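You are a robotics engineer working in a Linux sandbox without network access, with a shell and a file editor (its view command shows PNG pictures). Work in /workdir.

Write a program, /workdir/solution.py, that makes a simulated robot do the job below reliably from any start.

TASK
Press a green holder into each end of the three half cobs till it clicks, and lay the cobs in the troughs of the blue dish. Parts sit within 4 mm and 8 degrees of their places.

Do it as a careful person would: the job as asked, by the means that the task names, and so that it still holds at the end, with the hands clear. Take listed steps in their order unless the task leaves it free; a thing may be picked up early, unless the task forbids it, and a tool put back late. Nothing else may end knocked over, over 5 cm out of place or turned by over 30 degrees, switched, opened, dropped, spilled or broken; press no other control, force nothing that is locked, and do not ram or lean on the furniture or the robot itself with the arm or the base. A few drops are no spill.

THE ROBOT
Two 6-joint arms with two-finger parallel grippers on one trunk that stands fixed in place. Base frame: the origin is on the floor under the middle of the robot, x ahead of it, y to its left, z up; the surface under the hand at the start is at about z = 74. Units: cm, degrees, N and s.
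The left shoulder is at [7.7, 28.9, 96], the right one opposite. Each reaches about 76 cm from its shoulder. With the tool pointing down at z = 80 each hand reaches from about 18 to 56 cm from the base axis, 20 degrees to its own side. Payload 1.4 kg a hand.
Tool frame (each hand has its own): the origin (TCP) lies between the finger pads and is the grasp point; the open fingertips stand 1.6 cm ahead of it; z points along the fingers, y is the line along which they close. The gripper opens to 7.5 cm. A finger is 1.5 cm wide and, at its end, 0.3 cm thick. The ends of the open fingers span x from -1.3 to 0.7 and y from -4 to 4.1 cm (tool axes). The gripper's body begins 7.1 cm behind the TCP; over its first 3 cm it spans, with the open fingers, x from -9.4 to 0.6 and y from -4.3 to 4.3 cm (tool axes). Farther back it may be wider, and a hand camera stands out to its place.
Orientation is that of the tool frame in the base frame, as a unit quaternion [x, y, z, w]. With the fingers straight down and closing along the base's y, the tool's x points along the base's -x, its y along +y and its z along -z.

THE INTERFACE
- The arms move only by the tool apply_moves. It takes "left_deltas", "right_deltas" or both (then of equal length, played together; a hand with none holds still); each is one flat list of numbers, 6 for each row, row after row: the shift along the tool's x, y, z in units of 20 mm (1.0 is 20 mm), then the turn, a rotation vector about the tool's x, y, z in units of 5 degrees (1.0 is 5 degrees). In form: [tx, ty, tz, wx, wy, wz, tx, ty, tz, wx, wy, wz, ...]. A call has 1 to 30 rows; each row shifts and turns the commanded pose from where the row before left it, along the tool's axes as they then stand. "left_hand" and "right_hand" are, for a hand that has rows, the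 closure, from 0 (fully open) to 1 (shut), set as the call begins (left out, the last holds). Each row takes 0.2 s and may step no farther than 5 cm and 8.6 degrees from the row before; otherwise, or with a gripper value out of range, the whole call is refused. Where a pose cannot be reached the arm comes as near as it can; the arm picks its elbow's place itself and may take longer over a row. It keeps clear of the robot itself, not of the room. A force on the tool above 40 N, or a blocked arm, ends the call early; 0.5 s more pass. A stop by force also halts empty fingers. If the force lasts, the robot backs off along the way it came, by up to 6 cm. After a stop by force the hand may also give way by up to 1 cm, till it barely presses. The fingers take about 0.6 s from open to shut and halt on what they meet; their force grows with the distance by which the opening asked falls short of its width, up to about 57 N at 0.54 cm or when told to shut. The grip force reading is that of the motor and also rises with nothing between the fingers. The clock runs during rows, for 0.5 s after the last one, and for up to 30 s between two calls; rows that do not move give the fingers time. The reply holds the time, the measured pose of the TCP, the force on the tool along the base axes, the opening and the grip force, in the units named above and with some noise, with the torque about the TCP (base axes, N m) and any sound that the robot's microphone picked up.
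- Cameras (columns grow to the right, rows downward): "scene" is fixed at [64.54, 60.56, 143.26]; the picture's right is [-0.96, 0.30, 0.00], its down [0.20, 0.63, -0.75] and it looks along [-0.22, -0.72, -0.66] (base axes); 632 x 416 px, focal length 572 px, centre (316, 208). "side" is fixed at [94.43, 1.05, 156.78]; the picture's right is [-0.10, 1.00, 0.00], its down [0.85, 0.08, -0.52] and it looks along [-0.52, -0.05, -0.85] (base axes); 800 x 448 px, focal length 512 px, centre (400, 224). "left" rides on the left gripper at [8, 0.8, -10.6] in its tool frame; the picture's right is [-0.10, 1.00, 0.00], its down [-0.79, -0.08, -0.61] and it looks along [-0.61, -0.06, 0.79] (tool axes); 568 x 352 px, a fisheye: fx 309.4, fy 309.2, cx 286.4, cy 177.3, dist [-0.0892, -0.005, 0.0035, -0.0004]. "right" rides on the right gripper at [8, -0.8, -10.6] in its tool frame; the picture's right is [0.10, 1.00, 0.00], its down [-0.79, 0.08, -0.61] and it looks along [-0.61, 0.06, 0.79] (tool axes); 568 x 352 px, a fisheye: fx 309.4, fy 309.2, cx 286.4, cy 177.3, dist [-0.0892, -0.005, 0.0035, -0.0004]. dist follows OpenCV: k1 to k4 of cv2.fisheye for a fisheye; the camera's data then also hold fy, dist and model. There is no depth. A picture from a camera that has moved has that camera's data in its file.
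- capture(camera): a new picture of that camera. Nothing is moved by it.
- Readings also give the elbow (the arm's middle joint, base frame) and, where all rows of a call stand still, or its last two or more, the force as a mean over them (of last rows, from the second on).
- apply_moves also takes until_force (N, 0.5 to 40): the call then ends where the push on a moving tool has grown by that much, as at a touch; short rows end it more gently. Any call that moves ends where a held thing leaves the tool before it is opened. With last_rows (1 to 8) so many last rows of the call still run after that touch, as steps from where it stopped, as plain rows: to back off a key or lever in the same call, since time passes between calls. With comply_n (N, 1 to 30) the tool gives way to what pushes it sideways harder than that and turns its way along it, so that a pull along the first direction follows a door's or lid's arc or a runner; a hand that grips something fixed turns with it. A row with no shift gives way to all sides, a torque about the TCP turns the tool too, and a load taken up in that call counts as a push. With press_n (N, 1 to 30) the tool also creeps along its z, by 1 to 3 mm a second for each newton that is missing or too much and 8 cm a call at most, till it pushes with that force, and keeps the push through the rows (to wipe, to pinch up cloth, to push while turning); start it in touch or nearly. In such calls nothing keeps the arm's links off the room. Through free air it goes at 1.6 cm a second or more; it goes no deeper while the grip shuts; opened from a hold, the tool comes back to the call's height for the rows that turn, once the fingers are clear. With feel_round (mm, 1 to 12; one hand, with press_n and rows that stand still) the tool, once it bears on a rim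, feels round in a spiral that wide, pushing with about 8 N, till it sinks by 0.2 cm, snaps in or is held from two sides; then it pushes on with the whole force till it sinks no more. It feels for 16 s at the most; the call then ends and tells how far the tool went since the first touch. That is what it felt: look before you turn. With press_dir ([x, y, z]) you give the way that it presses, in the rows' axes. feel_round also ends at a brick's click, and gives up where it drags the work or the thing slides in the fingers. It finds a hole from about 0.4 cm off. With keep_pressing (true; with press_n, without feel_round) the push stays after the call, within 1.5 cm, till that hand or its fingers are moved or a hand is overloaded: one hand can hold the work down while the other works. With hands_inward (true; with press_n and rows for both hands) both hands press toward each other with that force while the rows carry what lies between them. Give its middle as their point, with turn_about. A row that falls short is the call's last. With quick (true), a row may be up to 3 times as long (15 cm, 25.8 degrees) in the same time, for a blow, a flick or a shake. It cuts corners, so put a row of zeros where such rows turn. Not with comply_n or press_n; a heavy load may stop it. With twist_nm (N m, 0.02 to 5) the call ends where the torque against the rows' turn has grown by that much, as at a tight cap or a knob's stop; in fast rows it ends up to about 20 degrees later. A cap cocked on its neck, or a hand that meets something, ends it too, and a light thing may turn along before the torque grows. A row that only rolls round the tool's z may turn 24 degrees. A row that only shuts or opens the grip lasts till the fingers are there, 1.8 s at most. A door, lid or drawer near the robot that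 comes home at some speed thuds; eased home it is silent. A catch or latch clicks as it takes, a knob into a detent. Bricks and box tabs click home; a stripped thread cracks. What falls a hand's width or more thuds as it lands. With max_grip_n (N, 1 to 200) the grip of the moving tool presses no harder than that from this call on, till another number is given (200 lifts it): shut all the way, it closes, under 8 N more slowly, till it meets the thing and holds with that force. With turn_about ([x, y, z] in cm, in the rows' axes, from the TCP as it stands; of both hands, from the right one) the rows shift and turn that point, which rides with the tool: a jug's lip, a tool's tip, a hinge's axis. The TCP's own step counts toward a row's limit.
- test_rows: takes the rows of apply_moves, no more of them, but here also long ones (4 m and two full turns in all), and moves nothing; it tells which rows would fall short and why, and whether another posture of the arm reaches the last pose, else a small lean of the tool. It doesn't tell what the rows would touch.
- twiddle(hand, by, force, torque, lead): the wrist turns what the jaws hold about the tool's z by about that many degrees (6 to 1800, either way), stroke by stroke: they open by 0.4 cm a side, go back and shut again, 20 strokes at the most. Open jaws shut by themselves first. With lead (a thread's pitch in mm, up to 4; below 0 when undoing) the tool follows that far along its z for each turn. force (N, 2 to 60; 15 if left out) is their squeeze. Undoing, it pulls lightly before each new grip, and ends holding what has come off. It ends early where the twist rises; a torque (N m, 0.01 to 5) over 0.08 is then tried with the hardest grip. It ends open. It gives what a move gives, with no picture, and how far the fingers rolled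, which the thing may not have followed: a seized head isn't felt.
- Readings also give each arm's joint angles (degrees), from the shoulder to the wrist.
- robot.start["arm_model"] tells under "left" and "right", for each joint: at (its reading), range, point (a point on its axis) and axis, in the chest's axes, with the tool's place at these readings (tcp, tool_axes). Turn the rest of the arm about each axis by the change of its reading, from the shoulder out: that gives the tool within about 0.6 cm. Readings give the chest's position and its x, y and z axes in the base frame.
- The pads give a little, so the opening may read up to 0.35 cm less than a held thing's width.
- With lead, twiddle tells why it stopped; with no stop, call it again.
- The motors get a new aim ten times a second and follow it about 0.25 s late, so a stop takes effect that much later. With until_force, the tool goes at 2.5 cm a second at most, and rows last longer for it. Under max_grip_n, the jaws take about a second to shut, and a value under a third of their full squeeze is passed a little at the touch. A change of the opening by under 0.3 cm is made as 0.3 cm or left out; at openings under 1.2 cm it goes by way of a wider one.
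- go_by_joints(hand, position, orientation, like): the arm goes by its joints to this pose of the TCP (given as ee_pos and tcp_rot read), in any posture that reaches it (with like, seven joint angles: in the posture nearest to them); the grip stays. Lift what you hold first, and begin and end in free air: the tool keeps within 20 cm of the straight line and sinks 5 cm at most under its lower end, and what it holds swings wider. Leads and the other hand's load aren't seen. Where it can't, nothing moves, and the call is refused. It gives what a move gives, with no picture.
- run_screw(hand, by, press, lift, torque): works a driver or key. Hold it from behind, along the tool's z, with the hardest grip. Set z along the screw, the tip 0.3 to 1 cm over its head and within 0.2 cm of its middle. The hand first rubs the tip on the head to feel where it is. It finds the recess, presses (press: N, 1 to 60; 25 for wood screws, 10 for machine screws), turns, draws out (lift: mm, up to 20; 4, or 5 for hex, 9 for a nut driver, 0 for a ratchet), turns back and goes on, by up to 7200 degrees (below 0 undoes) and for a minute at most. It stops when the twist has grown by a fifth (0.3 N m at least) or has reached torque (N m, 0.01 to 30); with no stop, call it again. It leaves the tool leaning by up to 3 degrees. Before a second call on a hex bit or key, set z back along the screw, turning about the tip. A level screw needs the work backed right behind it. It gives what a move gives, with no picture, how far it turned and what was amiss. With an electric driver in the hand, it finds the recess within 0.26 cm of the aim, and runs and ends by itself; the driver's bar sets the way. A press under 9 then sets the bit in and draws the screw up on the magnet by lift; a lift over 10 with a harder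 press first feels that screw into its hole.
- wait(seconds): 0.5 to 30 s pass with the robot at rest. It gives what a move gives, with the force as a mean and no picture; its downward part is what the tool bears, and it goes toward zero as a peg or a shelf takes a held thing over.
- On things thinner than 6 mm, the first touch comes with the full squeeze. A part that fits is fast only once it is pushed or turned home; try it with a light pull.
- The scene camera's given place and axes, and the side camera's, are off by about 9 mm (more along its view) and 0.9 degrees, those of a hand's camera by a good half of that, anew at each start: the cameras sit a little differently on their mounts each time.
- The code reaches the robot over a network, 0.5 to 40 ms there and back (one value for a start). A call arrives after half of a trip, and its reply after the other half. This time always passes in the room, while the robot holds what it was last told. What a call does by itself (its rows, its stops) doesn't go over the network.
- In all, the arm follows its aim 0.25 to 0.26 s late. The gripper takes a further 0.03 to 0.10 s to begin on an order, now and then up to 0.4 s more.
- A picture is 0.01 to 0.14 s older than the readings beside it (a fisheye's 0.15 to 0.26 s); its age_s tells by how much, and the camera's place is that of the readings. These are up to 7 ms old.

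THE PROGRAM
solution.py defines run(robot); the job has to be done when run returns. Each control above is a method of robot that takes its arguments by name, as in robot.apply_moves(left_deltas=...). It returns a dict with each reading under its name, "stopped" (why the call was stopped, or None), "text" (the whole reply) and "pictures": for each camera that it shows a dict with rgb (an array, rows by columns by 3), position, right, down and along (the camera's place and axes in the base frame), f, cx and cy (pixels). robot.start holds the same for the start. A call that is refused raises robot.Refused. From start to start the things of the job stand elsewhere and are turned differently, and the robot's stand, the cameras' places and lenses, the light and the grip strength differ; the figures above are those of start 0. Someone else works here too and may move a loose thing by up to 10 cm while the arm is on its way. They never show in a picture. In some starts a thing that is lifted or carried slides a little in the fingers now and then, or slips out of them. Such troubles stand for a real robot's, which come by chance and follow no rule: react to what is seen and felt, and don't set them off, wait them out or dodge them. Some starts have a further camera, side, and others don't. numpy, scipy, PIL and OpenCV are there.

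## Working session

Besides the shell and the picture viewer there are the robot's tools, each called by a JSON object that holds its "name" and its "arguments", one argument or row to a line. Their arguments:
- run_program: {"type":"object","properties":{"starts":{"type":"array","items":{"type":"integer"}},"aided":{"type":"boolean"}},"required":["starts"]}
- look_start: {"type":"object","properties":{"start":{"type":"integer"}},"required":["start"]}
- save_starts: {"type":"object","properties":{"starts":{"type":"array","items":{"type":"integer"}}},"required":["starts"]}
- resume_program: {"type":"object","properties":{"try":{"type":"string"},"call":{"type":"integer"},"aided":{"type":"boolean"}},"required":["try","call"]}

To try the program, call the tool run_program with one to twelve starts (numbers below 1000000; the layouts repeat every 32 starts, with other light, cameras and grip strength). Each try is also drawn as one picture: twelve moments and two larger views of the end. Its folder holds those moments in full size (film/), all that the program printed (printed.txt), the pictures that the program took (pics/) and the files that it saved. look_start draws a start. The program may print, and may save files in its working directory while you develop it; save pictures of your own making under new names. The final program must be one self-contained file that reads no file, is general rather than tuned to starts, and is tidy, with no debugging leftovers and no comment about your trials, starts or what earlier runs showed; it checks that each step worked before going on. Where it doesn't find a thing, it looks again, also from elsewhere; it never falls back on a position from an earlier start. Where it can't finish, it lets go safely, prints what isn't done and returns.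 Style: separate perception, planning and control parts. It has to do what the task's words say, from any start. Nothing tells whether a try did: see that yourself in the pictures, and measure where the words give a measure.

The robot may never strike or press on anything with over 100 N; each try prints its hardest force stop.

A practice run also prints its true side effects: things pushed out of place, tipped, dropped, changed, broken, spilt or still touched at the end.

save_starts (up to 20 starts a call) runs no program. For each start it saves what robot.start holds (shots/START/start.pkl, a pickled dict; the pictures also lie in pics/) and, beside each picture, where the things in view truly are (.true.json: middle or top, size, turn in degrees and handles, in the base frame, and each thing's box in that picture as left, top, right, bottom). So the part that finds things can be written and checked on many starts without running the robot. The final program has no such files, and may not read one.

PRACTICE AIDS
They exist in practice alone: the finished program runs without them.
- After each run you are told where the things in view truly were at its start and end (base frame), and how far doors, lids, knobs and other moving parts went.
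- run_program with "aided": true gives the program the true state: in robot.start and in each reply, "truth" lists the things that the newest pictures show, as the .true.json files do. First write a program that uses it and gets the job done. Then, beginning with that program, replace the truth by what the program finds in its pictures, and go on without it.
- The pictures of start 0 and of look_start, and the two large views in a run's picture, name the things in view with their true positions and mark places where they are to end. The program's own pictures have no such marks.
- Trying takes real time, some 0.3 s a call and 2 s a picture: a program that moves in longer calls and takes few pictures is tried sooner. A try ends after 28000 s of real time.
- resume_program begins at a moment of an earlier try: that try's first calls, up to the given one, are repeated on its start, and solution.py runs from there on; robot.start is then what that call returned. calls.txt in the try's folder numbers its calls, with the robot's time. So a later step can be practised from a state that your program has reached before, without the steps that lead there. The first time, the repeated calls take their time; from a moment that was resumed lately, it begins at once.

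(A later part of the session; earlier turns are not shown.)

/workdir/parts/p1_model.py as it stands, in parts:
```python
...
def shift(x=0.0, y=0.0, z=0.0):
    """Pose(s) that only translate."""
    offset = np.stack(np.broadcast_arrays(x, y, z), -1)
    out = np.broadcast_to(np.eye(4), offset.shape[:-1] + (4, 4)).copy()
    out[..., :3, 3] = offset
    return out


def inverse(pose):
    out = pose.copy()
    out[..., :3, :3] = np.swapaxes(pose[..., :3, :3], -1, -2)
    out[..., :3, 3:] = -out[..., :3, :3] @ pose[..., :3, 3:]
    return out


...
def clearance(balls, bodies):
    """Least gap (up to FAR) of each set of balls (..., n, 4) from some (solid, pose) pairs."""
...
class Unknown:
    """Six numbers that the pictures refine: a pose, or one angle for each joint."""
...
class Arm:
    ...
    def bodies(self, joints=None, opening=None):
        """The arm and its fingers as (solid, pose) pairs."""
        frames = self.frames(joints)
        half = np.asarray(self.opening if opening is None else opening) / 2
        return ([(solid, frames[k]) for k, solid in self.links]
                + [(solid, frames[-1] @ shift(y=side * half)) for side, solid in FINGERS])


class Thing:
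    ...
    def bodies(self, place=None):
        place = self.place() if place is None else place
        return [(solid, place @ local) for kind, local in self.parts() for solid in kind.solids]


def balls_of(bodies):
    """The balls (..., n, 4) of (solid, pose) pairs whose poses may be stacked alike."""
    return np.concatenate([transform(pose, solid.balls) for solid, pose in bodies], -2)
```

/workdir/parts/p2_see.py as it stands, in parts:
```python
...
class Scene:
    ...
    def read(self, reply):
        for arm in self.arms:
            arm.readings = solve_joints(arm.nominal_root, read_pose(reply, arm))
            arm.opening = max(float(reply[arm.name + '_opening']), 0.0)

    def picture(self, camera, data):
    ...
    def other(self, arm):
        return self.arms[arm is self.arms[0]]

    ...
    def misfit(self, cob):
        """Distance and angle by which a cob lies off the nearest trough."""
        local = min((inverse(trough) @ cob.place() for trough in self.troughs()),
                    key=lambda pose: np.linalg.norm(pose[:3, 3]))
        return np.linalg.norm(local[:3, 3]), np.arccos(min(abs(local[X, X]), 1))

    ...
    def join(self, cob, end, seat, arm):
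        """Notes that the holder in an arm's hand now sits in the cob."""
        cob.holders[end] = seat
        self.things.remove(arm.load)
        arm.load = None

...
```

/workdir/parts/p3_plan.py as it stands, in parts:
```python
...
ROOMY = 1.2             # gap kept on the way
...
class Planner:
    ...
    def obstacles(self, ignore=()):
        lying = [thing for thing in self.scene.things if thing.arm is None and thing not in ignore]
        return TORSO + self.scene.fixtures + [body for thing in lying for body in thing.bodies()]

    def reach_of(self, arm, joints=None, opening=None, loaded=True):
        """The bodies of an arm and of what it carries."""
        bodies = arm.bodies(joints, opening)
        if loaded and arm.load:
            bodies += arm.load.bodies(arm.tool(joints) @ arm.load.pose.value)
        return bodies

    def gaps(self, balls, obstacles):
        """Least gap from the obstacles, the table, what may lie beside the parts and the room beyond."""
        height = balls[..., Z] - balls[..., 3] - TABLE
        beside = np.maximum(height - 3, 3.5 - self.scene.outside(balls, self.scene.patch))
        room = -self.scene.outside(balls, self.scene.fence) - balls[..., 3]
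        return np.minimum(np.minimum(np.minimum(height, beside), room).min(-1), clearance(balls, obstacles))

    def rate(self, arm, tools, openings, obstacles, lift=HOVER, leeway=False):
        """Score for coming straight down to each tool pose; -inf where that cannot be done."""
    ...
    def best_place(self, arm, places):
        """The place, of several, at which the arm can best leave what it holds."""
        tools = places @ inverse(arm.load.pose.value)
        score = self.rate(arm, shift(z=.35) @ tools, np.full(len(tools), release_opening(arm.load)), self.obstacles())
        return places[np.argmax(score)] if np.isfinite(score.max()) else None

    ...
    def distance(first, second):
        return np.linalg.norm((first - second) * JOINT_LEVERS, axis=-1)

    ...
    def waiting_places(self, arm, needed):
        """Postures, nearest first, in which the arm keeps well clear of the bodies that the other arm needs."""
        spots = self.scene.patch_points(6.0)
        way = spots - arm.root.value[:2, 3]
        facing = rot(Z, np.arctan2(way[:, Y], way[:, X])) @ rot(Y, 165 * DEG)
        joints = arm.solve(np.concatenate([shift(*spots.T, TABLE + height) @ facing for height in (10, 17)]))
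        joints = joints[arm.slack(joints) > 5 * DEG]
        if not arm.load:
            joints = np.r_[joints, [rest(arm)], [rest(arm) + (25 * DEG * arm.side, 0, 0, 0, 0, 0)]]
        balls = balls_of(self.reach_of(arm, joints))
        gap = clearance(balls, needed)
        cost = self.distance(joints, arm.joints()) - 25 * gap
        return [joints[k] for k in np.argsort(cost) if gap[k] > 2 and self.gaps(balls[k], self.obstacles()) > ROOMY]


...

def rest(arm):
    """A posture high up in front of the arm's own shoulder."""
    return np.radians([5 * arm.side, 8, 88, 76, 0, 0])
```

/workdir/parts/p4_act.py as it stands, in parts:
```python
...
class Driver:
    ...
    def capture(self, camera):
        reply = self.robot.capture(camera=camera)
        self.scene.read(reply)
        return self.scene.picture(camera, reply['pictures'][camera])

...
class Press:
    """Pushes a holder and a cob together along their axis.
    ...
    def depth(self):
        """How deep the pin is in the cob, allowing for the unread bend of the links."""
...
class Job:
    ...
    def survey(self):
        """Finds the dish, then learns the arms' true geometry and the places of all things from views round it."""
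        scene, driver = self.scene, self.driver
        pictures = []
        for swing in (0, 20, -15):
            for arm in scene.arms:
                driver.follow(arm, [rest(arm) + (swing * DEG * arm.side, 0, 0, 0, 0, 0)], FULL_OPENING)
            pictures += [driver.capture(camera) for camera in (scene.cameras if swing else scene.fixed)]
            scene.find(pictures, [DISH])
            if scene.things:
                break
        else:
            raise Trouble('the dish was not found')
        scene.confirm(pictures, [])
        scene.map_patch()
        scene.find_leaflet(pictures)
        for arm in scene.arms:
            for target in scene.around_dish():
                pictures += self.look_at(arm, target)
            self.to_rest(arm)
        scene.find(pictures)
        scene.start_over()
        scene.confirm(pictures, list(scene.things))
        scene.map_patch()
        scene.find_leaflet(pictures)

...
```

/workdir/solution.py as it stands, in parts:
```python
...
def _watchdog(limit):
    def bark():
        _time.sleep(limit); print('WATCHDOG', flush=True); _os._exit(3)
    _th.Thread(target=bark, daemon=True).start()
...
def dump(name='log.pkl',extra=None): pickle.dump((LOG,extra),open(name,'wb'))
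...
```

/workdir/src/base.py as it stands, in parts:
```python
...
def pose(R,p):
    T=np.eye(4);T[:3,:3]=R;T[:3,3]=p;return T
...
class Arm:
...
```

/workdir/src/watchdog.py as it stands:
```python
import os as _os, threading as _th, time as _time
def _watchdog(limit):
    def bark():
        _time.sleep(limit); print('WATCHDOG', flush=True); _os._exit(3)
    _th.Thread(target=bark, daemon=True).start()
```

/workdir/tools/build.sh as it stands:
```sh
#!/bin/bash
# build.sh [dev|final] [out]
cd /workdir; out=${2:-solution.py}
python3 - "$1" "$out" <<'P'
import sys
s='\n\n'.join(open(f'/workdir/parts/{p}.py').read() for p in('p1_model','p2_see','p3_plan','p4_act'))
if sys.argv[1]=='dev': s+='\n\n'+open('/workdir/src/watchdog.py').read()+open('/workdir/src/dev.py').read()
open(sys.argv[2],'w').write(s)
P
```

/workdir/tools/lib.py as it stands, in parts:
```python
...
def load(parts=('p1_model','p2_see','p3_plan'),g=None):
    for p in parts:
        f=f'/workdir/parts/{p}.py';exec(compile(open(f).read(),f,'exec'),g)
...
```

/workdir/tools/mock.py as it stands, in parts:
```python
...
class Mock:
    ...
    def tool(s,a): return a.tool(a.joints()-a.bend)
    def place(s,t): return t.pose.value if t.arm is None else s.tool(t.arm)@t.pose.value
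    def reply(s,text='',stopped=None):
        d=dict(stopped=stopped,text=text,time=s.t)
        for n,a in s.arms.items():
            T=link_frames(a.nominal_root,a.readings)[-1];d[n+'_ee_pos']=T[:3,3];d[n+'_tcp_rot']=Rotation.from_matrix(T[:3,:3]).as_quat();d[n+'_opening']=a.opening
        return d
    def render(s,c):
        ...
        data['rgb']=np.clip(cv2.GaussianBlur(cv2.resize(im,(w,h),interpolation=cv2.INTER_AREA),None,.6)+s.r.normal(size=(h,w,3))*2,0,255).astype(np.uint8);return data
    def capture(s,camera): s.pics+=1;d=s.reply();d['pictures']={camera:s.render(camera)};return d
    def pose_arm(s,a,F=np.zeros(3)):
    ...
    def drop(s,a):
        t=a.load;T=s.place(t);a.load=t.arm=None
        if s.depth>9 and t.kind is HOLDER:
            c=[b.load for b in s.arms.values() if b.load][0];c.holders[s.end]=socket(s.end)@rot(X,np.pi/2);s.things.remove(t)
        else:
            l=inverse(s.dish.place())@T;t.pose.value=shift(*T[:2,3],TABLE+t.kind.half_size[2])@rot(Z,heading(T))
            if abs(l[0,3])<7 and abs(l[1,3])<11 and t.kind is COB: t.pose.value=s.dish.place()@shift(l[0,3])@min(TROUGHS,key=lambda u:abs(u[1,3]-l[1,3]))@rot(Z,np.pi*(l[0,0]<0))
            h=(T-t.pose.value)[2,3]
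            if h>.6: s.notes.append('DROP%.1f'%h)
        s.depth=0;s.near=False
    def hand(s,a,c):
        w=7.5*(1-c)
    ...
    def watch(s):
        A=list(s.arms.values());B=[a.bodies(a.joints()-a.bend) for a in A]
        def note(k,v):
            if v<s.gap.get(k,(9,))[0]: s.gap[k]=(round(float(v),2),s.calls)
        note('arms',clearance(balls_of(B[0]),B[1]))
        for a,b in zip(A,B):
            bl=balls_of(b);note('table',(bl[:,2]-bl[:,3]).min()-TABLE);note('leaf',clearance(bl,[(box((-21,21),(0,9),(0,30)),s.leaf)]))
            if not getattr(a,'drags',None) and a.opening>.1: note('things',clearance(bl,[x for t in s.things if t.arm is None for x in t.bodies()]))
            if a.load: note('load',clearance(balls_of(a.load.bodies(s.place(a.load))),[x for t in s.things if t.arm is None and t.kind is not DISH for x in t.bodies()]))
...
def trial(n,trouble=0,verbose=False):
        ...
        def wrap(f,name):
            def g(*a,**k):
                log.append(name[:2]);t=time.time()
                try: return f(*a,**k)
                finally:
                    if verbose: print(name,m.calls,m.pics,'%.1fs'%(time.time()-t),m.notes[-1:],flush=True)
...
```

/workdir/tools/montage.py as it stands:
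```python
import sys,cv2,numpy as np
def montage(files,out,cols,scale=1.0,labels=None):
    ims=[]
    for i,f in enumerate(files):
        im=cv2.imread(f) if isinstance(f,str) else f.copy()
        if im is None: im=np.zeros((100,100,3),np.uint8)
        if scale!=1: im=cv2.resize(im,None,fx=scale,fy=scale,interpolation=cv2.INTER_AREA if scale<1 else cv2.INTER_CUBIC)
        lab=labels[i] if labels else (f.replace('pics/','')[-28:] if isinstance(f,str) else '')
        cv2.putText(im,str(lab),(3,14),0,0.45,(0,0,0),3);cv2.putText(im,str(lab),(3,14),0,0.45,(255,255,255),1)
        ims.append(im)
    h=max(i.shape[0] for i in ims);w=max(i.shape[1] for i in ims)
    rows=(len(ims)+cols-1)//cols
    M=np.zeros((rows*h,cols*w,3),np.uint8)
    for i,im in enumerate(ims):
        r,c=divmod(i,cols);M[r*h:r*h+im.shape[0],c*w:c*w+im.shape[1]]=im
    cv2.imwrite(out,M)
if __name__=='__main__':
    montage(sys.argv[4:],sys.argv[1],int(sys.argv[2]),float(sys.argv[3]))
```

```bash
cd /workdir && python3 - <<'E'
p=open('parts/p3_plan.py').read()
p=p.replace('''        if not arm.load:
            joints = np.r_[joints, [rest(arm)], [rest(arm) + (25 * DEG * arm.side, 0, 0, 0, 0, 0)]]
        balls = balls_of(self.reach_of(arm, joints))
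        gap = clearance(balls, needed)
        cost = self.distance(joints, arm.joints()) - 25 * gap
        return [joints[k] for k in np.argsort(cost) if gap[k] > 2 and self.gaps(balls[k], self.obstacles()) > ROOMY]
''','''        over_floor = np.r_[np.zeros(len(joints)), np.ones(3)]
        joints = np.r_[joints, [rest(arm, swing) for swing in (0, 25, 50)]]
        balls = balls_of(self.reach_of(arm, joints))
        gap = clearance(balls, needed)
        cost = self.distance(joints, arm.joints()) - 25 * gap + over_floor * (200 if arm.load else -20)
        free = (gap > 2) & (self.gaps(balls, self.obstacles()) > ROOMY)
        return [joints[k] for k in np.argsort(cost) if free[k]]
''')
p=p.replace('''def rest(arm):
    """A posture high up in front of the arm's own shoulder."""
    return np.radians([5 * arm.side, 8, 88, 76, 0, 0])''','''def rest(arm, swing=0):
    """A posture drawn in, high up in front of the arm's own shoulder, or swung outward by some degrees."""
    return np.radians([swing * arm.side, -10, 108, 62, 0, 0])''')
p=p.replace('''        tools = places @ inverse(arm.load.pose.value)
        score = self.rate(''','''        if not len(places):
            return None
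        tools = places @ inverse(arm.load.pose.value)
        score = self.rate(''')
open('parts/p3_plan.py','w').write(p)
p=open('parts/p4_act.py').read()
p=p.replace("for swing in (0, 20, -15):","for swing in (0, 25, -25):").replace("[rest(arm) + (swing * DEG * arm.side, 0, 0, 0, 0, 0)]","[rest(arm, swing)]")
open('parts/p4_act.py','w').write(p)
p=open('tools/mock.py').read()
p=p.replace("note('things',clearance(bl,[x for t in s.things if t.arm is None for x in t.bodies()]))","[note(k.name,clearance(bl,[x for t in s.things if t.arm is None and t.kind is k for x in t.bodies()])) for k in(DISH,COB,HOLDER)]")
p=p.replace("s.gap[k]=(round(float(v),2),s.calls)","s.gap[k]=(round(float(v),2),s.doing)").replace("    near=False\n","    near=False;doing=''\n").replace("log.append(name[:2]);t=time.time()","log.append(name[:2]);t=time.time();m.doing=name[:2]+str(m.calls)")
open('tools/mock.py','w').write(p)
E
cd tools; python3 -c "
from lib import *
a=Arm('left',Unknown(shift(6,30,96),0),Unknown(np.zeros(6),0),Unknown(np.zeros(6),0));b=balls_of(a.bodies(rest(a)));print(a.tool(rest(a))[:3,3],b.min(0),b.max(0),clearance(b,TORSO))"
(timeout 560 python3 mock.py 7 0 1 3 > /tmp/m1.txt 2>&1 &  timeout 560 python3 mock.py 14 13 18 4 > /tmp/m2.txt 2>&1; wait); cat /tmp/m1.txt /tmp/m2.txt | cut -c1-420
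```

```text
[ 32.6   30.   100.45] [ 3.42 25.05 98.97  0.15] [ 38.01  34.95 127.94   4.5 ] 4.0
7 FAIL [(2, 0.46), (2, 0.08), (2, 0.4)] calls 261 pics 85 t 526 cpu 41 {'re': 14, 'dr': 1} {'dish': (-0.72, 'la251')} [] {'Not done: only 1 of 3 cobs are in their troughs.': 1}
0 OK calls 325 pics 126 t 647 cpu 60 {'re': 35, 'dr': 3, 'hu': 6} {'dish': (-0.53, 'la89')} [] {'Not done: only 1 of 3 cobs are in their troughs.': 1}
1 FAIL [(0, 20.25), (2, 0.19), (2, 0.45)] calls 185 pics 62 t 384 cpu 29 {'re': 10} {'dish': (-0.71, 'la176')} [] {'Not done: only 1 of 3 cobs are in their troughs.': 1}
3 OK calls 311 pics 103 t 598 cpu 43 {'re': 25, 'dr': 2, 'hu': 1} {'dish': (-0.6, 'la302')} [] {'Not done: only 1 of 3 cobs are in their troughs.': 1}
14 FAIL [(2, 5.08), (2, 0.03), (2, 0.01)] calls 338 pics 224 t 664 cpu 80 {'re': 6, 'hu': 26} {'dish': (-0.41, 'la221')} [] {'a dish is not where it was': 26, 'Not done: only 2 of 3 cobs are in their troughs.': 1}
13 OK calls 296 pics 93 t 639 cpu 44 {'re': 6} {'dish': (-0.32, 'la100')} [] {}
18 OK calls 303 pics 94 t 623 cpu 42 {'re': 6} {'dish': (-0.41, 'la104')} [] {}
4 FAIL [(2, 0.48), (2, 0.02), (2, 0.41)] calls 293 pics 97 t 571 cpu 39 {'re': 25, 'dr': 3} {'dish': (-0.68, 'la284')} [] {'Not done: only 1 of 3 cobs are in their troughs.': 1}
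```

```bash
cd /workdir && cat > src/dev.py <<'E'

import pickle as _pk, traceback as _tb
np.set_printoptions(precision=2, suppress=True, linewidth=220)
_KIND = {'corn dish': DISH, 'half corn cob': COB, 'corn holder': HOLDER}


class _Rec:
    def __init__(s, robot):
        s.r = robot; s.start = robot.start; s.Refused = robot.Refused; s.log = []; s.last = robot.start
        s.log.append(('start', {}, s.strip(robot.start)))
    def strip(s, d):
        o = dict(d); o['pictures'] = {c: dict(p, rgb=cv2.imencode('.png', p['rgb'])[1]) for c, p in d.get('pictures', {}).items()}
        return o
    def __getattr__(s, n):
        def f(**k):
            d = s.last = getattr(s.r, n)(**k); s.log.append((n, k, s.strip(d)))
            for l in d['text'].split('\n'):
                if l.startswith('heard') or l.startswith('stopped') or 'short' in l or 'reach' in l: print('   !', len(s.log) - 1, l[:200])
            return d
        return f


def _truth(rec, thing):
    T = [t for t in rec.last.get('truth', []) if _KIND.get(t['name']) is thing.kind]
    if not T: return ''
    c = (thing.place() @ shift(1.1 * (thing.kind is HOLDER)))[:3, 3]
    t = min(T, key=lambda t: np.linalg.norm(t['centre'] - c))
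    return f" true-est {t['centre'] - c}"


def _instrument(job, rec, after=None):
    sc = job.scene
    def nm(a):
        if isinstance(a, Arm): return a.name[0].upper()
        if isinstance(a, Thing): return a.kind.name[0] + str(a.pose.slot.start // 6) + str(a.place()[:2, 3].round(0))
        if isinstance(a, Grip): return 'slant%.0f/open%.1f/sc%.1f' % (a.slant, a.opening, a.score)
        return ''
    def wrap(o, name, post=None, pre=True):
        f = getattr(o, name)
        def g(*a, **k):
            if pre: print('%d t%.0f' % (len(rec.log), rec.last['time']), name, *filter(None, map(nm, a)), flush=True)
            try: return f(*a, **k)
            finally:
                if post: post(*a)
        setattr(o, name, g)
    for n in ('take', 'press', 'lay', 'drag', 'set_aside', 'carry', 'recover', 'finish'): wrap(job, n)
    show = lambda *a: print('   things', ' '.join('%s%s' % (nm(t), 'v%.1f' % t.pin_votes if t.kind is HOLDER else '') for t in sc.things), 'missing', [t.kind.name for t in sc.missing])
    wrap(job, 'survey', show); wrap(job, 'hunt', show)
    wrap(job, 'check_lying', lambda a, t: print('   lying', len(rec.log) - 1, t.kind.name, 'm%.2f' % t.match, 'v%.2f' % t.pin_votes if t.kind is HOLDER else '', _truth(rec, t), 'misfit %.2f %.1f' % tuple(sc.misfit(t) / np.array([1, DEG])) if len(t.holders) == 2 else ''), False)
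    wrap(job, 'check_held', lambda a: a.load and print('   held', len(rec.log) - 1, a.load.kind.name, 'm%.2f' % a.load.match, 'w%.2f' % a.opening, a.load.pose.value[:3, 3], _truth(rec, a.load), *(['other m%.2f' % sc.other(a).load.match] if sc.other(a).load else [])), False)
    push, relax = Press.push, Press.relax
    def p(self, f, d):
        r = push(self, f, d); self.trace = getattr(self, 'trace', []) + ['%.0f:%.2f' % (f, self.depth())]
        if f == 0 and len(self.trace) > 1: print('   push', *self.trace)
        return r
    Press.push = p


def run(robot):
    _watchdog(2400)
    rec = _Rec(robot); job = Job(rec); _instrument(job, rec); t0 = _time.process_time()
    try: job.run()
    except Exception: print(_tb.format_exc())
    print('calls', len(rec.log), 'cpu %.0f' % (_time.process_time() - t0))
    _pk.dump(rec.log, open('rec.pkl', 'wb'))
E
tools/build.sh dev && python3 -c "import runpy;runpy.run_path('/workdir/solution.py')" && df -h /workdir | tail -1
```

```text
/dev/vda        252G  1.8G   80G   3% /
```

{"name": "run_program", "arguments": {
  "starts": [7,13],
  "aided": true
}}

```text
start 7: the program ran to its end; ended at 4 s after 3 calls; force stops 0; side effects: none; picture: runs/013_start7/film.png
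truly, at the start (base frame, cm): corn dish middle [53.3, -1.4, 75.0], turned -126.0 degrees; half corn cob middle [56.1, 24.7, 76.2], turned 39.0 degrees; half corn cob middle [37.3, 8.0, 76.2], turned -126.0 degrees; half corn cob middle [28.7, -4.8, 76.2], turned -94.0 degrees; corn holder middle [63.4, 14.4, 74.9], turned -93.0 degrees; corn holder middle [62.1, 7.0, 74.9], turned -60.0 degrees; corn holder middle [68.2, 9.8, 74.9], turned -133.0 degrees; corn holder middle [37.5, -10.9, 74.9], turned -13.0 degrees; corn holder middle [47.2, -14.5, 74.9], turned 1.0 degrees; corn holder middle [37.5, -22.7, 74.9], turned 78.0 degrees; crooked bamboo piece middle [19.6, -20.4, 75.0], turned -45.0 degrees; zigzag bamboo piece middle [27.8, -29.9, 75.0], turned -133.0 degrees; tee bamboo piece middle [17.0, -32.2, 75.0], turned -47.0 degrees; thick bamboo piece middle [25.1, -40.4, 75.0], turned 41.0 degrees; leaflet middle [66.3, -22.3, 87.3], turned -134.0 degrees
truly, at the end (base frame, cm): corn dish middle [53.3, -1.4, 75.0], turned -126.0 degrees; half corn cob middle [56.1, 24.7, 76.2], turned 39.0 degrees; half corn cob middle [37.3, 8.0, 76.2], turned -126.0 degrees; half corn cob middle [28.7, -4.8, 76.2], turned -94.0 degrees; corn holder middle [63.4, 14.4, 74.9], turned -93.0 degrees; corn holder middle [62.1, 7.0, 74.9], turned -60.0 degrees; corn holder middle [68.2, 9.8, 74.9], turned -133.0 degrees; corn holder middle [37.5, -10.9, 74.9], turned -13.0 degrees; corn holder middle [47.2, -14.5, 74.9], turned 1.0 degrees; corn holder middle [37.5, -22.7, 74.9], turned 78.0 degrees; zigzag bamboo piece middle [27.8, -29.9, 75.0], turned -133.0 degrees; thick bamboo piece middle [25.1, -40.4, 75.0], turned 41.0 degrees; crooked bamboo piece middle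 [19.6, -20.4, 75.0], turned -45.0 degrees; tee bamboo piece middle [17.0, -32.2, 75.0], turned -47.0 degrees; iron frame middle [11.0, -47.7, 74.9], turned -135.0 degrees; leaflet middle [26.6, -63.4, 87.3], turned -135.0 degrees
1 t0 survey
   things  missing ['dish', 'cob', 'cob', 'cob', 'holder', 'holder', 'holder', 'holder', 'holder', 'holder']
Traceback (most recent call last):
  File "solution.py", line 1943, in run
    try: job.run()
         ~~~~~~~^^
  File "solution.py", line 1855, in run
    self.survey()
    ~~~~~~~~~~~^^
  File "solution.py", line 1923, in g
    try: return f(*a, **k)
                ~^^^^^^^^^
  File "solution.py", line 1576, in survey
    pictures += [driver.capture(camera) for camera in (scene.cameras if swing else scene.fixed)]
                 ~~~~~~~~~~~~~~^^^^^^^^
  File "solution.py", line 1358, in capture
    self.scene.read(reply)
    ~~~~~~~~~~~~~~~^^^^^^^
  File "solution.py", line 569, in read
    arm.readings = solve_joints(arm.nominal_root, read_pose(reply, arm))
                                                  ~~~~~~~~~^^^^^^^^^^^^
  File "solution.py", line 926, in read_pose
    pose = shift(*reply[arm.name + '_ee_pos'])
                  ~~~~~^^^^^^^^^^^^^^^^^^^^^^
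KeyError: 'left_ee_pos'

calls 4 cpu 0

start 13: the program ran to its end; ended at 7 s after 3 calls; force stops 0; side effects: none; picture: runs/013_start13/film.png
truly, at the start (base frame, cm): corn dish middle [38.0, 39.7, 75.0], turned -92.0 degrees; half corn cob middle [24.4, 60.1, 76.2], turned 179.0 degrees; half corn cob middle [21.4, 48.3, 76.2], turned -73.0 degrees; half corn cob middle [25.5, 24.1, 76.2], turned 73.0 degrees; corn holder middle [36.4, 63.1, 74.9], turned -41.0 degrees; corn holder middle [38.8, 53.5, 74.9], turned -53.0 degrees; corn holder middle [49.2, 62.3, 74.9], turned -123.0 degrees; corn holder middle [39.5, 26.5, 74.9], turned 25.0 degrees; corn holder middle [40.1, 12.9, 74.9], turned 57.0 degrees; corn holder middle [46.9, 23.7, 74.9], turned 76.0 degrees; crooked bamboo piece middle [28.3, 4.4, 75.0], turned 0.0 degrees; hooked bamboo piece middle [24.3, -4.5, 75.0], turned -86.0 degrees; tee bamboo piece middle [34.8, -5.8, 75.0], turned -2.0 degrees; zigzag bamboo piece middle [40.8, 3.5, 75.0], turned -88.0 degrees; long bamboo piece middle [27.1, -14.8, 75.0], turned -87.0 degrees; thick bamboo piece middle [46.3, -5.8, 75.0], turned 86.0 degrees
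truly, at the end (base frame, cm): corn dish middle [38.0, 39.7, 75.0], turned -92.0 degrees; half corn cob middle [24.4, 60.1, 76.2], turned 179.0 degrees; half corn cob middle [21.4, 48.3, 76.2], turned -73.0 degrees; half corn cob middle [25.5, 24.1, 76.2], turned 73.0 degrees; corn holder middle [36.4, 63.1, 74.9], turned -41.0 degrees; corn holder middle [38.8, 53.5, 74.9], turned -53.0 degrees; corn holder middle [49.2, 62.3, 74.9], turned -123.0 degrees; corn holder middle [39.5, 26.5, 74.9], turned 25.0 degrees; corn holder middle [40.1, 12.9, 74.9], turned 57.0 degrees; corn holder middle [46.9, 23.7, 74.9], turned 76.0 degrees; stepped bamboo piece middle [33.8, -36.2, 75.0], turned -93.0 degrees; square bamboo piece middle [26.0, -28.2, 75.0], turned -82.0 degrees; iron frame middle [41.5, -21.0, 74.9], turned -90.0 degrees; notched bamboo piece middle [45.8, -36.2, 75.0], turned 3.0 degrees; long bamboo piece middle [27.1, -14.8, 75.0], turned -87.0 degrees; leaflet middle [61.7, 33.7, 87.3], turned -91.0 degrees
1 t0 survey
   things  missing ['dish', 'cob', 'cob', 'cob', 'holder', 'holder', 'holder', 'holder', 'holder', 'holder']
Traceback (most recent call last):
  File "solution.py", line 1943, in run
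    try: job.run()
         ~~~~~~~^^
  File "solution.py", line 1855, in run
    self.survey()
    ~~~~~~~~~~~^^
  File "solution.py", line 1923, in g
    try: return f(*a, **k)
                ~^^^^^^^^^
  File "solution.py", line 1576, in survey
    pictures += [driver.capture(camera) for camera in (scene.cameras if swing else scene.fixed)]
                 ~~~~~~~~~~~~~~^^^^^^^^
  File "solution.py", line 1358, in capture
    self.scene.read(reply)
    ~~~~~~~~~~~~~~~^^^^^^^
  File "solution.py", line 569, in read
    arm.readings = solve_joints(arm.nominal_root, read_pose(reply, arm))
                                                  ~~~~~~~~~^^^^^^^^^^^^
  File "solution.py", line 926, in read_pose
    pose = shift(*reply[arm.name + '_ee_pos'])
                  ~~~~~^^^^^^^^^^^^^^^^^^^^^^
KeyError: 'left_ee_pos'

calls 4 cpu 0
```

```bash
cd /workdir && python3 - <<'E'
p=open('parts/p4_act.py').read()
p=p.replace('''        reply = self.robot.capture(camera=camera)
        self.scene.read(reply)
        return self.scene.picture(camera, reply['pictures'][camera])''','''        return self.scene.picture(camera, self.robot.capture(camera=camera)['pictures'][camera])''')
open('parts/p4_act.py','w').write(p)
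p=open('src/dev.py').read()
p=p.replace("d = s.last = getattr(s.r, n)(**k); s.log","d = getattr(s.r, n)(**k); s.last = dict(s.last, **d); s.log").replace("for l in d['text'].split","for l in d.get('text', '').split")
p=p.replace('''    try: job.run()
    except Exception: print(_tb.format_exc())
    print('calls', len(rec.log), 'cpu %.0f' % (_time.process_time() - t0))
''','''    import contextlib
    with open('log.txt', 'w', buffering=1) as f, contextlib.redirect_stdout(f):
        try: job.run()
        except Exception: print('CRASH', _tb.format_exc())
    L = open('log.txt').read().split('\\n')
    print('cpu %.0f' % (_time.process_time() - t0), 'snaps', sum('heard: snap' in l for l in L), [l[:70] for l in L if l[:5] in ('Troub', 'Done.', 'Not d', 'CRASH')][:8])
''')
open('src/dev.py','w').write(p)
p=open('tools/mock.py').read()
p=p.replace("d=s.reply();d['pictures']={camera:s.render(camera)};return d","return dict(pictures={camera:s.render(camera)},stopped=None,text='')")
open('tools/mock.py','w').write(p)
E
tools/build.sh dev && cd /tmp && timeout 200 python3 - <<'E'
import sys,runpy;sys.path.insert(0,'/workdir/tools');import mock
runpy.run_path('/workdir/solution.py')['run'](mock.Mock(13))
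E
head -30 /tmp/log.txt | cut -c1-250
```

```text
cpu 43 snaps 6 ['Done.']
1 t0 survey
   things d10[38. 40.] c11[25. 24.] c12[21. 49.] c13[24. 60.] h14[40. 14.]v2.7 h15[40. 27.]v4.7 h16[47. 25.]v3.3 h17[49. 61.]v0.8 h18[39. 53.]v3.1 h19[37. 62.]v2.2 missing []
31 t45 take L h14[40. 14.] slant0/open3.6/sc3.0
   lying 32 holder m0.98 v3.00  
   held 38 holder m0.91 w1.68 [-0.21  0.01  0.93] 
39 t55 carry L
   held 40 holder m0.92 w1.68 [-0.24  0.01  0.98] 
   lying 47 holder m0.98 v3.26  
48 t69 take L h15[40. 27.] slant0/open3.6/sc3.0
   lying 49 holder m0.98 v5.52  
   held 55 holder m0.91 w1.68 [-0.22  0.01  0.92] 
56 t80 carry L
   held 57 holder m0.91 w1.68 [-0.24  0.01  0.96] 
   lying 64 holder m0.98 v5.78  
65 t94 take L c12[21. 49.] slant15/open6.6/sc3.1
   lying 67 cob m0.97   
   held 73 cob m0.79 w4.47 [-0.22  0.    0.83] 
74 t109 take R h15[34. 23.] slant27/open4.0/sc3.1
   lying 75 holder m1.00 v5.80  
   held 81 holder m1.00 w1.68 [-0.39 -0.01  1.39]  other m0.64
82 t123 press L R
   held 85 cob m0.91 w4.47 [-0.22  0.    0.83]  other mnan
   held 86 holder m1.00 w1.68 [-0.41 -0.01  1.43]  other mnan
   held 89 cob m0.91 w4.47 [-0.22  0.    0.83]  other mnan
   held 90 holder m1.00 w1.68 [-0.43 -0.01  1.45]  other mnan
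   ! 101 heard: snap
   push 0:0.67 2:0.83 4:1.02 6:1.20 8:1.38 10:1.56 12:1.74 14:1.93 16:2.11 18:2.33 0:2.45
105 t166 take R h14[40. 17.] slant27/open4.0/sc3.1
   lying 106 holder m1.00 v4.94  
   held 112 holder m1.00 w1.68 [-0.39 -0.01  1.37]  other m0.87
```

```bash
cd /workdir && ls runs/007_start7/pics | tr '\n' ' '; python3 - <<'E'
import cv2,glob,numpy as np
f=sorted(glob.glob('/workdir/runs/007_start7/pics/*.png'))[-5:];print(f)
im=[cv2.resize(cv2.imread(x),(568,352)) for x in f[1:]]
cv2.imwrite('/workdir/out/a.png',(255*(np.vstack([np.hstack(im[:2]),np.hstack(im[2:])])/255.)**.7).astype(np.uint8))
E
```

```text
000_left.json 000_left.png 000_right.json 000_right.png 000_scene.json 000_scene.png 000_side.json 000_side.png 003_left.json 003_left.png 007_left.json 007_left.png 011_right.json 011_right.png 013_right.json 013_right.png 016_right.json 016_right.png 025_right.json 025_right.png 029_right.json 029_right.png 030_left.json 030_left.png 031_scene.json 031_scene.png 032_side.json 032_side.png ['/workdir/runs/007_start7/pics/025_right.png', '/workdir/runs/007_start7/pics/029_right.png', '/workdir/runs/007_start7/pics/030_left.png', '/workdir/runs/007_start7/pics/031_scene.png', '/workdir/runs/007_start7/pics/032_side.png']
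```

View /workdir/out/a.png

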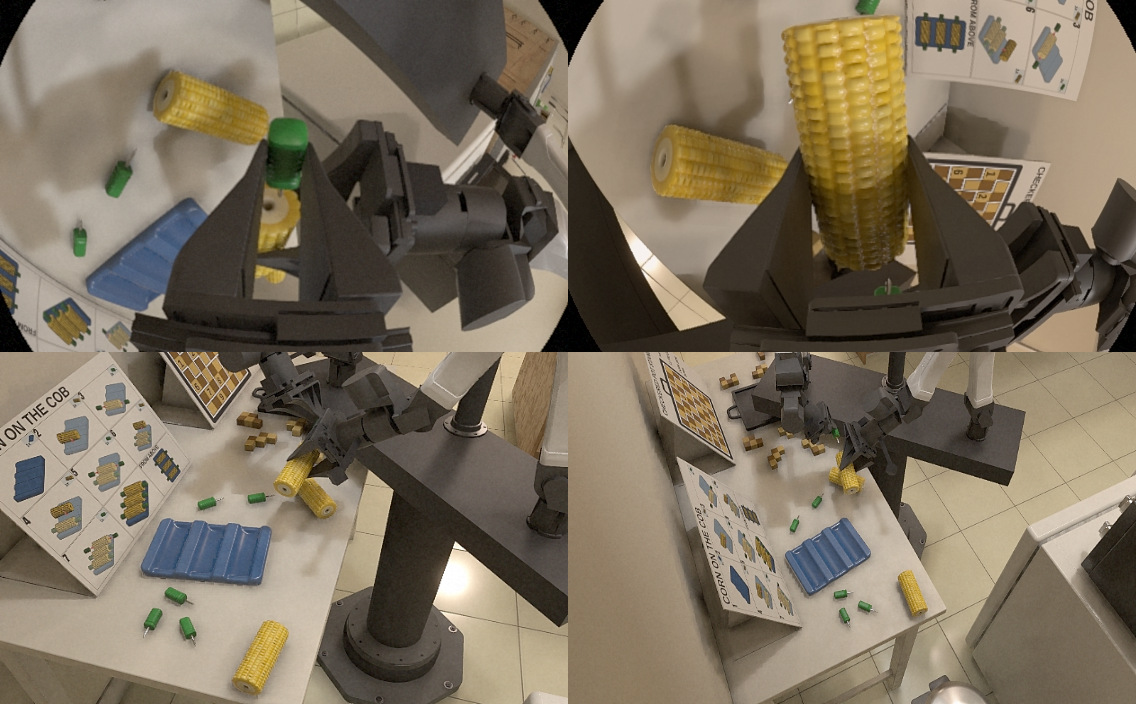

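{"name": "run_program", "arguments": {
  "starts": [7,13],
  "aided": true
}}

```text
start 7: the program ran to its end; ended at 1877 s after 1540 calls; force stops 0; side effects: none; picture: runs/014_start7/film.png
truly, at the start (base frame, cm): corn dish middle [53.3, -1.4, 75.0], turned -126.0 degrees; half corn cob middle [56.1, 24.7, 76.2], turned 39.0 degrees; half corn cob middle [37.3, 8.0, 76.2], turned -126.0 degrees; half corn cob middle [28.7, -4.8, 76.2], turned -94.0 degrees; corn holder middle [63.4, 14.4, 74.9], turned -93.0 degrees; corn holder middle [62.1, 7.0, 74.9], turned -60.0 degrees; corn holder middle [68.2, 9.8, 74.9], turned -133.0 degrees; corn holder middle [37.5, -10.9, 74.9], turned -13.0 degrees; corn holder middle [47.2, -14.5, 74.9], turned 1.0 degrees; corn holder middle [37.5, -22.7, 74.9], turned 78.0 degrees; crooked bamboo piece middle [19.6, -20.4, 75.0], turned -45.0 degrees; zigzag bamboo piece middle [27.8, -29.9, 75.0], turned -133.0 degrees; tee bamboo piece middle [17.0, -32.2, 75.0], turned -47.0 degrees; thick bamboo piece middle [25.1, -40.4, 75.0], turned 41.0 degrees; leaflet middle [66.3, -22.3, 87.3], turned -134.0 degrees
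truly, at the end (base frame, cm): corn dish middle [53.3, -1.4, 75.0], turned -126.0 degrees; half corn cob middle [56.1, 24.7, 76.2], turned 39.0 degrees; half corn cob middle [40.8, 11.1, 76.3], turned 44.0 degrees; half corn cob middle [28.7, -4.8, 76.2], turned -94.0 degrees; corn holder middle [63.4, 14.4, 74.9], turned -93.0 degrees; corn holder middle [62.1, 7.0, 74.9], turned -60.0 degrees; corn holder middle [68.2, 9.8, 74.9], turned -133.0 degrees; corn holder middle [45.3, 15.5, 76.2], turned 135.0 degrees; corn holder middle [36.3, 6.7, 76.2], turned 134.0 degrees; corn holder middle [37.5, -22.7, 74.9], turned 78.0 degrees; crooked bamboo piece middle [19.6, -20.4, 75.0], turned -45.0 degrees; leaflet middle [66.3, -22.3, 87.3], turned -134.0 degrees; zigzag bamboo piece middle [27.8, -29.9, 75.0], turned -133.0 degrees
cpu 76 snaps 2 ['Trouble: the holder did not click in', 'Trouble: the holder did not click in', 'Trouble: the holder did not click in', 'Trouble: stopped in row 6 (right hand): the held thing left the tool; ', 'Trouble: a cob is not where it was', 'Not done: only 0 of 3 cobs are in their troughs.']

start 13: the program ran to its end; ended at 1425 s after 922 calls; force stops 1, the hardest at 40 N; side effects: inlay crooked was pushed out of place; cob is still touched; cob holder3 is still touched; picture: runs/014_start13/film.png
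truly, at the start (base frame, cm): corn dish middle [38.0, 39.7, 75.0], turned -92.0 degrees; half corn cob middle [24.4, 60.1, 76.2], turned 179.0 degrees; half corn cob middle [21.4, 48.3, 76.2], turned -73.0 degrees; half corn cob middle [25.5, 24.1, 76.2], turned 73.0 degrees; corn holder middle [36.4, 63.1, 74.9], turned -41.0 degrees; corn holder middle [38.8, 53.5, 74.9], turned -53.0 degrees; corn holder middle [49.2, 62.3, 74.9], turned -123.0 degrees; corn holder middle [39.5, 26.5, 74.9], turned 25.0 degrees; corn holder middle [40.1, 12.9, 74.9], turned 57.0 degrees; corn holder middle [46.9, 23.7, 74.9], turned 76.0 degrees; crooked bamboo piece middle [28.3, 4.4, 75.0], turned 0.0 degrees; hooked bamboo piece middle [24.3, -4.5, 75.0], turned -86.0 degrees; tee bamboo piece middle [34.8, -5.8, 75.0], turned -2.0 degrees; zigzag bamboo piece middle [40.8, 3.5, 75.0], turned -88.0 degrees; long bamboo piece middle [27.1, -14.8, 75.0], turned -87.0 degrees; thick bamboo piece middle [46.3, -5.8, 75.0], turned 86.0 degrees
truly, at the end (base frame, cm): corn dish middle [38.0, 39.7, 75.0], turned -92.0 degrees; half corn cob middle [33.3, 25.9, 82.5], turned -127.0 degrees; half corn cob middle [21.4, 48.3, 76.2], turned -73.0 degrees; half corn cob middle [17.5, 1.6, 76.2], turned 147.0 degrees; corn holder middle [36.4, 63.1, 74.9], turned -41.0 degrees; corn holder middle [38.8, 53.5, 74.9], turned -53.0 degrees; corn holder middle [49.2, 62.3, 74.9], turned -123.0 degrees; corn holder middle [24.6, 16.8, 85.3], turned -127.0 degrees; corn holder middle [36.0, 15.0, 74.9], turned -105.0 degrees; corn holder middle [47.5, 24.3, 74.9], turned 84.0 degrees; crooked bamboo piece middle [28.3, 0.7, 75.0], turned 35.0 degrees; zigzag bamboo piece middle [40.8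, 3.5, 75.0], turned -88.0 degrees; hooked bamboo piece middle [24.3, -4.8, 75.0], turned -81.0 degrees; tee bamboo piece middle [34.8, -5.8, 75.0], turned -2.0 degrees; leaflet middle [63.8, 33.9, 87.3], turned -88.0 degrees; thick bamboo piece middle [46.3, -5.8, 75.0], turned 86.0 degrees
cpu 207 snaps 0 ['Trouble: the holder did not click in', 'Trouble: the holder did not click in', 'Trouble: the holder did not click in', 'Trouble: stopped in row 5 (left hand): the held thing left the tool; t', 'Trouble: the holder slid off the cob', 'Trouble: the right arm did not get to where it was sent', 'Trouble: the right arm did not get to where it was sent', 'Trouble: the holder slid off the cob']
```

```bash
cd /workdir && head -62 runs/014_start7/log.txt | cut -c1-210; echo ......; grep -n "push\|Trouble\|!" runs/014_start7/log.txt | cut -c1-170 | sed -n '12,36p'
```

```text
1 t0 survey
   things d10[53. -1.] c11[37.  8.] c12[56. 25.] c13[28. -4.] h14[ 38. -11.]v1.6 h15[62.  6.]v2.4 h16[63. 14.]v1.7 h17[ 37. -21.]v0.1 h18[67.  9.]v0.9 h19[ 48. -14.]v1.8 missing []
35 t53 take L c11[37.  8.] slant15/open6.6/sc3.1
   lying 36 cob m0.92   true-est [ 0.46 -0.31 -0.06] 
   held 49 cob m0.79 w4.45 [-0.11 -0.    0.71]  true-est [ 0.35 -0.22 -0.09]
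50 t79 take R h14[ 38. -11.] slant10/open4.0/sc2.9
   lying 51 holder m0.93 v1.84  true-est [ 0.3  -0.37 -0.  ] 
   held 57 holder m0.98 w1.71 [0.54 0.   0.72]  true-est [ 0.49 -0.37 -0.31] other m0.95
58 t90 press L R
   held 60 cob m0.61 w4.45 [-0.09 -0.    0.67]  true-est [ 0.23 -0.47 -0.22] other m0.56
   held 61 holder m0.97 w1.71 [0.56 0.01 0.67]  true-est [ 0.62 -0.31 -0.26] other mnan
   held 64 cob m0.61 w4.45 [-0.09 -0.    0.66]  true-est [ 0.25 -0.49 -0.22] other mnan
   held 65 holder m0.98 w1.71 [0.56 0.01 0.65]  true-est [ 0.6  -0.31 -0.37] other mnan
   push 0:0.31 2:0.24 4:0.09 6:-0.03 8:-0.20 0:-0.42
   held 74 cob m0.63 w4.45 [-0.08 -0.01  0.65]  true-est [ 0.28 -0.4  -0.11] other mnan
   held 75 holder m0.98 w1.69 [0.58 0.01 0.59]  true-est [ 0.68 -0.33 -0.49] other m1.00
   push 0:0.47 2:0.38 4:0.25 6:0.11 8:-0.00 0:-0.49
   held 84 cob m0.64 w4.45 [-0.08 -0.01  0.67]  true-est [ 0.3  -0.43 -0.14] other mnan
   held 85 holder m0.97 w1.69 [0.61 0.   0.55]  true-est [ 0.82 -0.34 -0.51] other m0.88
   push 0:0.47 2:0.38 4:0.28 6:0.16 8:0.05 0:-0.68
   held 96 cob m0.62 w4.45 [-0.08 -0.01  0.66]  true-est [ 0.36 -0.41 -0.1 ] other mnan
   held 97 holder m0.97 w1.69 [0.62 0.   0.53]  true-est [ 0.82 -0.38 -0.51] other m1.00
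   push 0:0.55 2:0.47 4:0.31 6:0.18 8:0.10 0:-0.42
   held 109 cob m0.64 w4.45 [-0.08 -0.01  0.67]  true-est [ 0.38 -0.37 -0.14] other mnan
   held 110 holder m0.97 w1.69 [ 0.61 -0.    0.53]  true-est [ 0.78 -0.37 -0.5 ] other m1.00
   push 0:0.53 2:0.45 4:0.27 6:0.15 8:0.06 0:-0.59
   held 120 cob m0.60 w4.45 [-0.08 -0.01  0.67]  true-est [ 0.35 -0.4  -0.13] other mnan
   held 121 holder m0.95 w1.69 [ 0.62 -0.    0.53]  true-est [ 0.88 -0.39 -0.52] other m1.00
   push 0:0.57 2:0.46 4:0.32 6:0.17 8:0.09 0:-0.64
   push 0:0.57 2:0.46 4:0.32 6:0.17 8:0.09 0:-0.64 0:-0.65
Trouble: the holder did not click in
132 t188 recover
132 t188 press L R
   held 134 cob m0.64 w4.45 [-0.08 -0.01  0.66]  true-est [ 0.36 -0.43 -0.12] other m0.67
   held 135 holder m0.98 w1.69 [0.55 0.01 0.66]  true-est [ 0.69 -0.38 -0.26] other mnan
   held 139 cob m0.64 w4.45 [-0.08 -0.01  0.66]  true-est [ 0.32 -0.42 -0.12] other mnan
   held 140 holder m0.98 w1.69 [0.56 0.01 0.62]  true-est [ 0.69 -0.32 -0.37] other mnan
   push 0:0.34 2:0.23 4:0.11 6:-0.03 8:-0.15 0:-0.48
   held 152 cob m0.69 w4.45 [-0.09 -0.01  0.66]  true-est [ 0.32 -0.33 -0.09] other mnan
   held 153 holder m0.97 w1.69 [0.59 0.01 0.57]  true-est [ 0.71 -0.26 -0.4 ] other m1.00
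   push 0:0.53 2:0.40 4:0.27 6:0.16 8:0.02 0:-0.55
   held 161 cob m0.66 w4.45 [-0.09 -0.01  0.66]  true-est [ 0.38 -0.39 -0.06] other mnan
   held 162 holder m0.95 w1.69 [0.61 0.01 0.55]  true-est [ 0.8  -0.27 -0.42] other m0.88
   push 0:0.51 2:0.43 4:0.32 6:0.18 8:0.07 0:-0.58
   held 171 cob m0.63 w4.45 [-0.09 -0.01  0.66]  true-est [ 0.32 -0.3  -0.03] other mnan
   held 172 holder m0.95 w1.69 [0.61 0.01 0.54]  true-est [ 0.74 -0.29 -0.44] other m1.00
   push 0:0.57 2:0.46 4:0.34 6:0.18 8:0.06 0:-0.37
   held 182 cob m0.66 w4.45 [-0.09 -0.01  0.64]  true-est [ 0.32 -0.34 -0.1 ] other mnan
   held 183 holder m0.93 w1.69 [0.61 0.01 0.53]  true-est [ 0.76 -0.31 -0.49] other m0.88
   ! 195 heard: snap
   push 0:0.41 2:0.48 4:1.14 6:1.62 8:1.61 10:1.52 12:1.48 14:1.80 0:2.32
199 t276 take R h19[ 48. -14.] slant0/open4.0/sc2.4
   lying 200 holder m0.98 v3.54  true-est [ 0.33 -0.43  0.01] 
   held 211 holder m1.00 w1.71 [ 0.59 -0.    0.63]  true-est [ 0.54 -0.48 -0.35] other m1.00
212 t293 press L R
   held 215 cob m0.78 w4.45 [-0.1  -0.    0.71]  true-est [ 0.23 -0.31  0.05] other mnan
   held 216 holder m0.77 w1.69 [ 0.66 -0.01  0.52]  true-est [ 0.2   0.14 -0.  ] other mnan
   held 222 cob m0.78 w4.45 [-0.1  -0.    0.69]  true-est [ 0.23 -0.32  0.03] other mnan
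   held 223 holder m0.81 w1.69 [ 0.75 -0.02  0.37]  true-est [-0.33  0.21 -0.08] other m0.82
   push 0:0.66 2:0.57 4:0.54 6:0.44 8:0.33 0:-0.40
   held 233 cob m0.79 w4.45 [-0.1  -0.    0.71]  true-est [ 0.33 -0.28  0.03] other mnan
   held 234 holder m0.78 w1.69 [ 0.78 -0.03  0.32]  true-est [-0.19  0.23  0.01] other m1.00
......
47:   push 0:0.57 2:0.46 4:0.34 6:0.18 8:0.06 0:-0.37
50:   ! 195 heard: snap
51:   push 0:0.41 2:0.48 4:1.14 6:1.62 8:1.61 10:1.52 12:1.48 14:1.80 0:2.32
60:   push 0:0.66 2:0.57 4:0.54 6:0.44 8:0.33 0:-0.40
63:   push 0:0.63 2:0.67 4:0.59 6:0.48 8:0.37 0:-0.52
66:   push 0:0.65 2:0.65 4:0.61 6:0.52 8:0.41 0:-0.58
69:   push 0:0.57 2:0.68 4:0.64 6:0.55 8:0.43 0:-0.47
72:   push 0:0.73 2:0.74 4:0.64 6:0.62 8:0.50 0:-0.52
75:   push 0:0.57 2:0.74 4:0.73 6:0.63 8:0.51 0:-0.52
76:   push 0:0.57 2:0.74 4:0.73 6:0.63 8:0.51 0:-0.52 0:-0.52
77:Trouble: the holder did not click in
84:   push 0:0.45 2:0.58 4:0.53 6:0.43 8:0.31 0:-0.67
87:   push 0:0.65 2:0.65 4:0.64 6:0.53 8:0.41 0:-0.51
90:   push 0:0.62 2:0.73 4:0.72 6:0.60 8:0.50 0:-0.39
93:   push 0:0.60 2:0.64 4:0.59 6:0.48 8:0.38 0:-0.57
96:   push 0:0.58 2:0.66 4:0.65 6:0.52 8:0.40 0:-0.55
99:   push 0:0.56 2:0.59 4:0.53 6:0.41 8:0.29 0:-0.48
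100:   push 0:0.56 2:0.59 4:0.53 6:0.41 8:0.29 0:-0.48 0:-0.49
101:Trouble: the holder did not click in
108:   push 0:0.59 2:0.61 4:0.53 6:0.40 8:0.30 0:-0.48
111:   push 0:0.52 2:0.60 4:0.52 6:0.39 8:0.28 0:-0.35
114:   push 0:0.61 2:0.67 4:0.55 6:0.46 8:0.36 0:-0.42
117:   push 0:0.48 2:0.62 4:0.57 6:0.43 8:0.33 0:-0.51
120:   ! 437 heard: snap
121:   push 0:0.58 2:1.16 4:1.39 6:1.91 8:1.93 10:1.88 12:2.27 0:2.61
```

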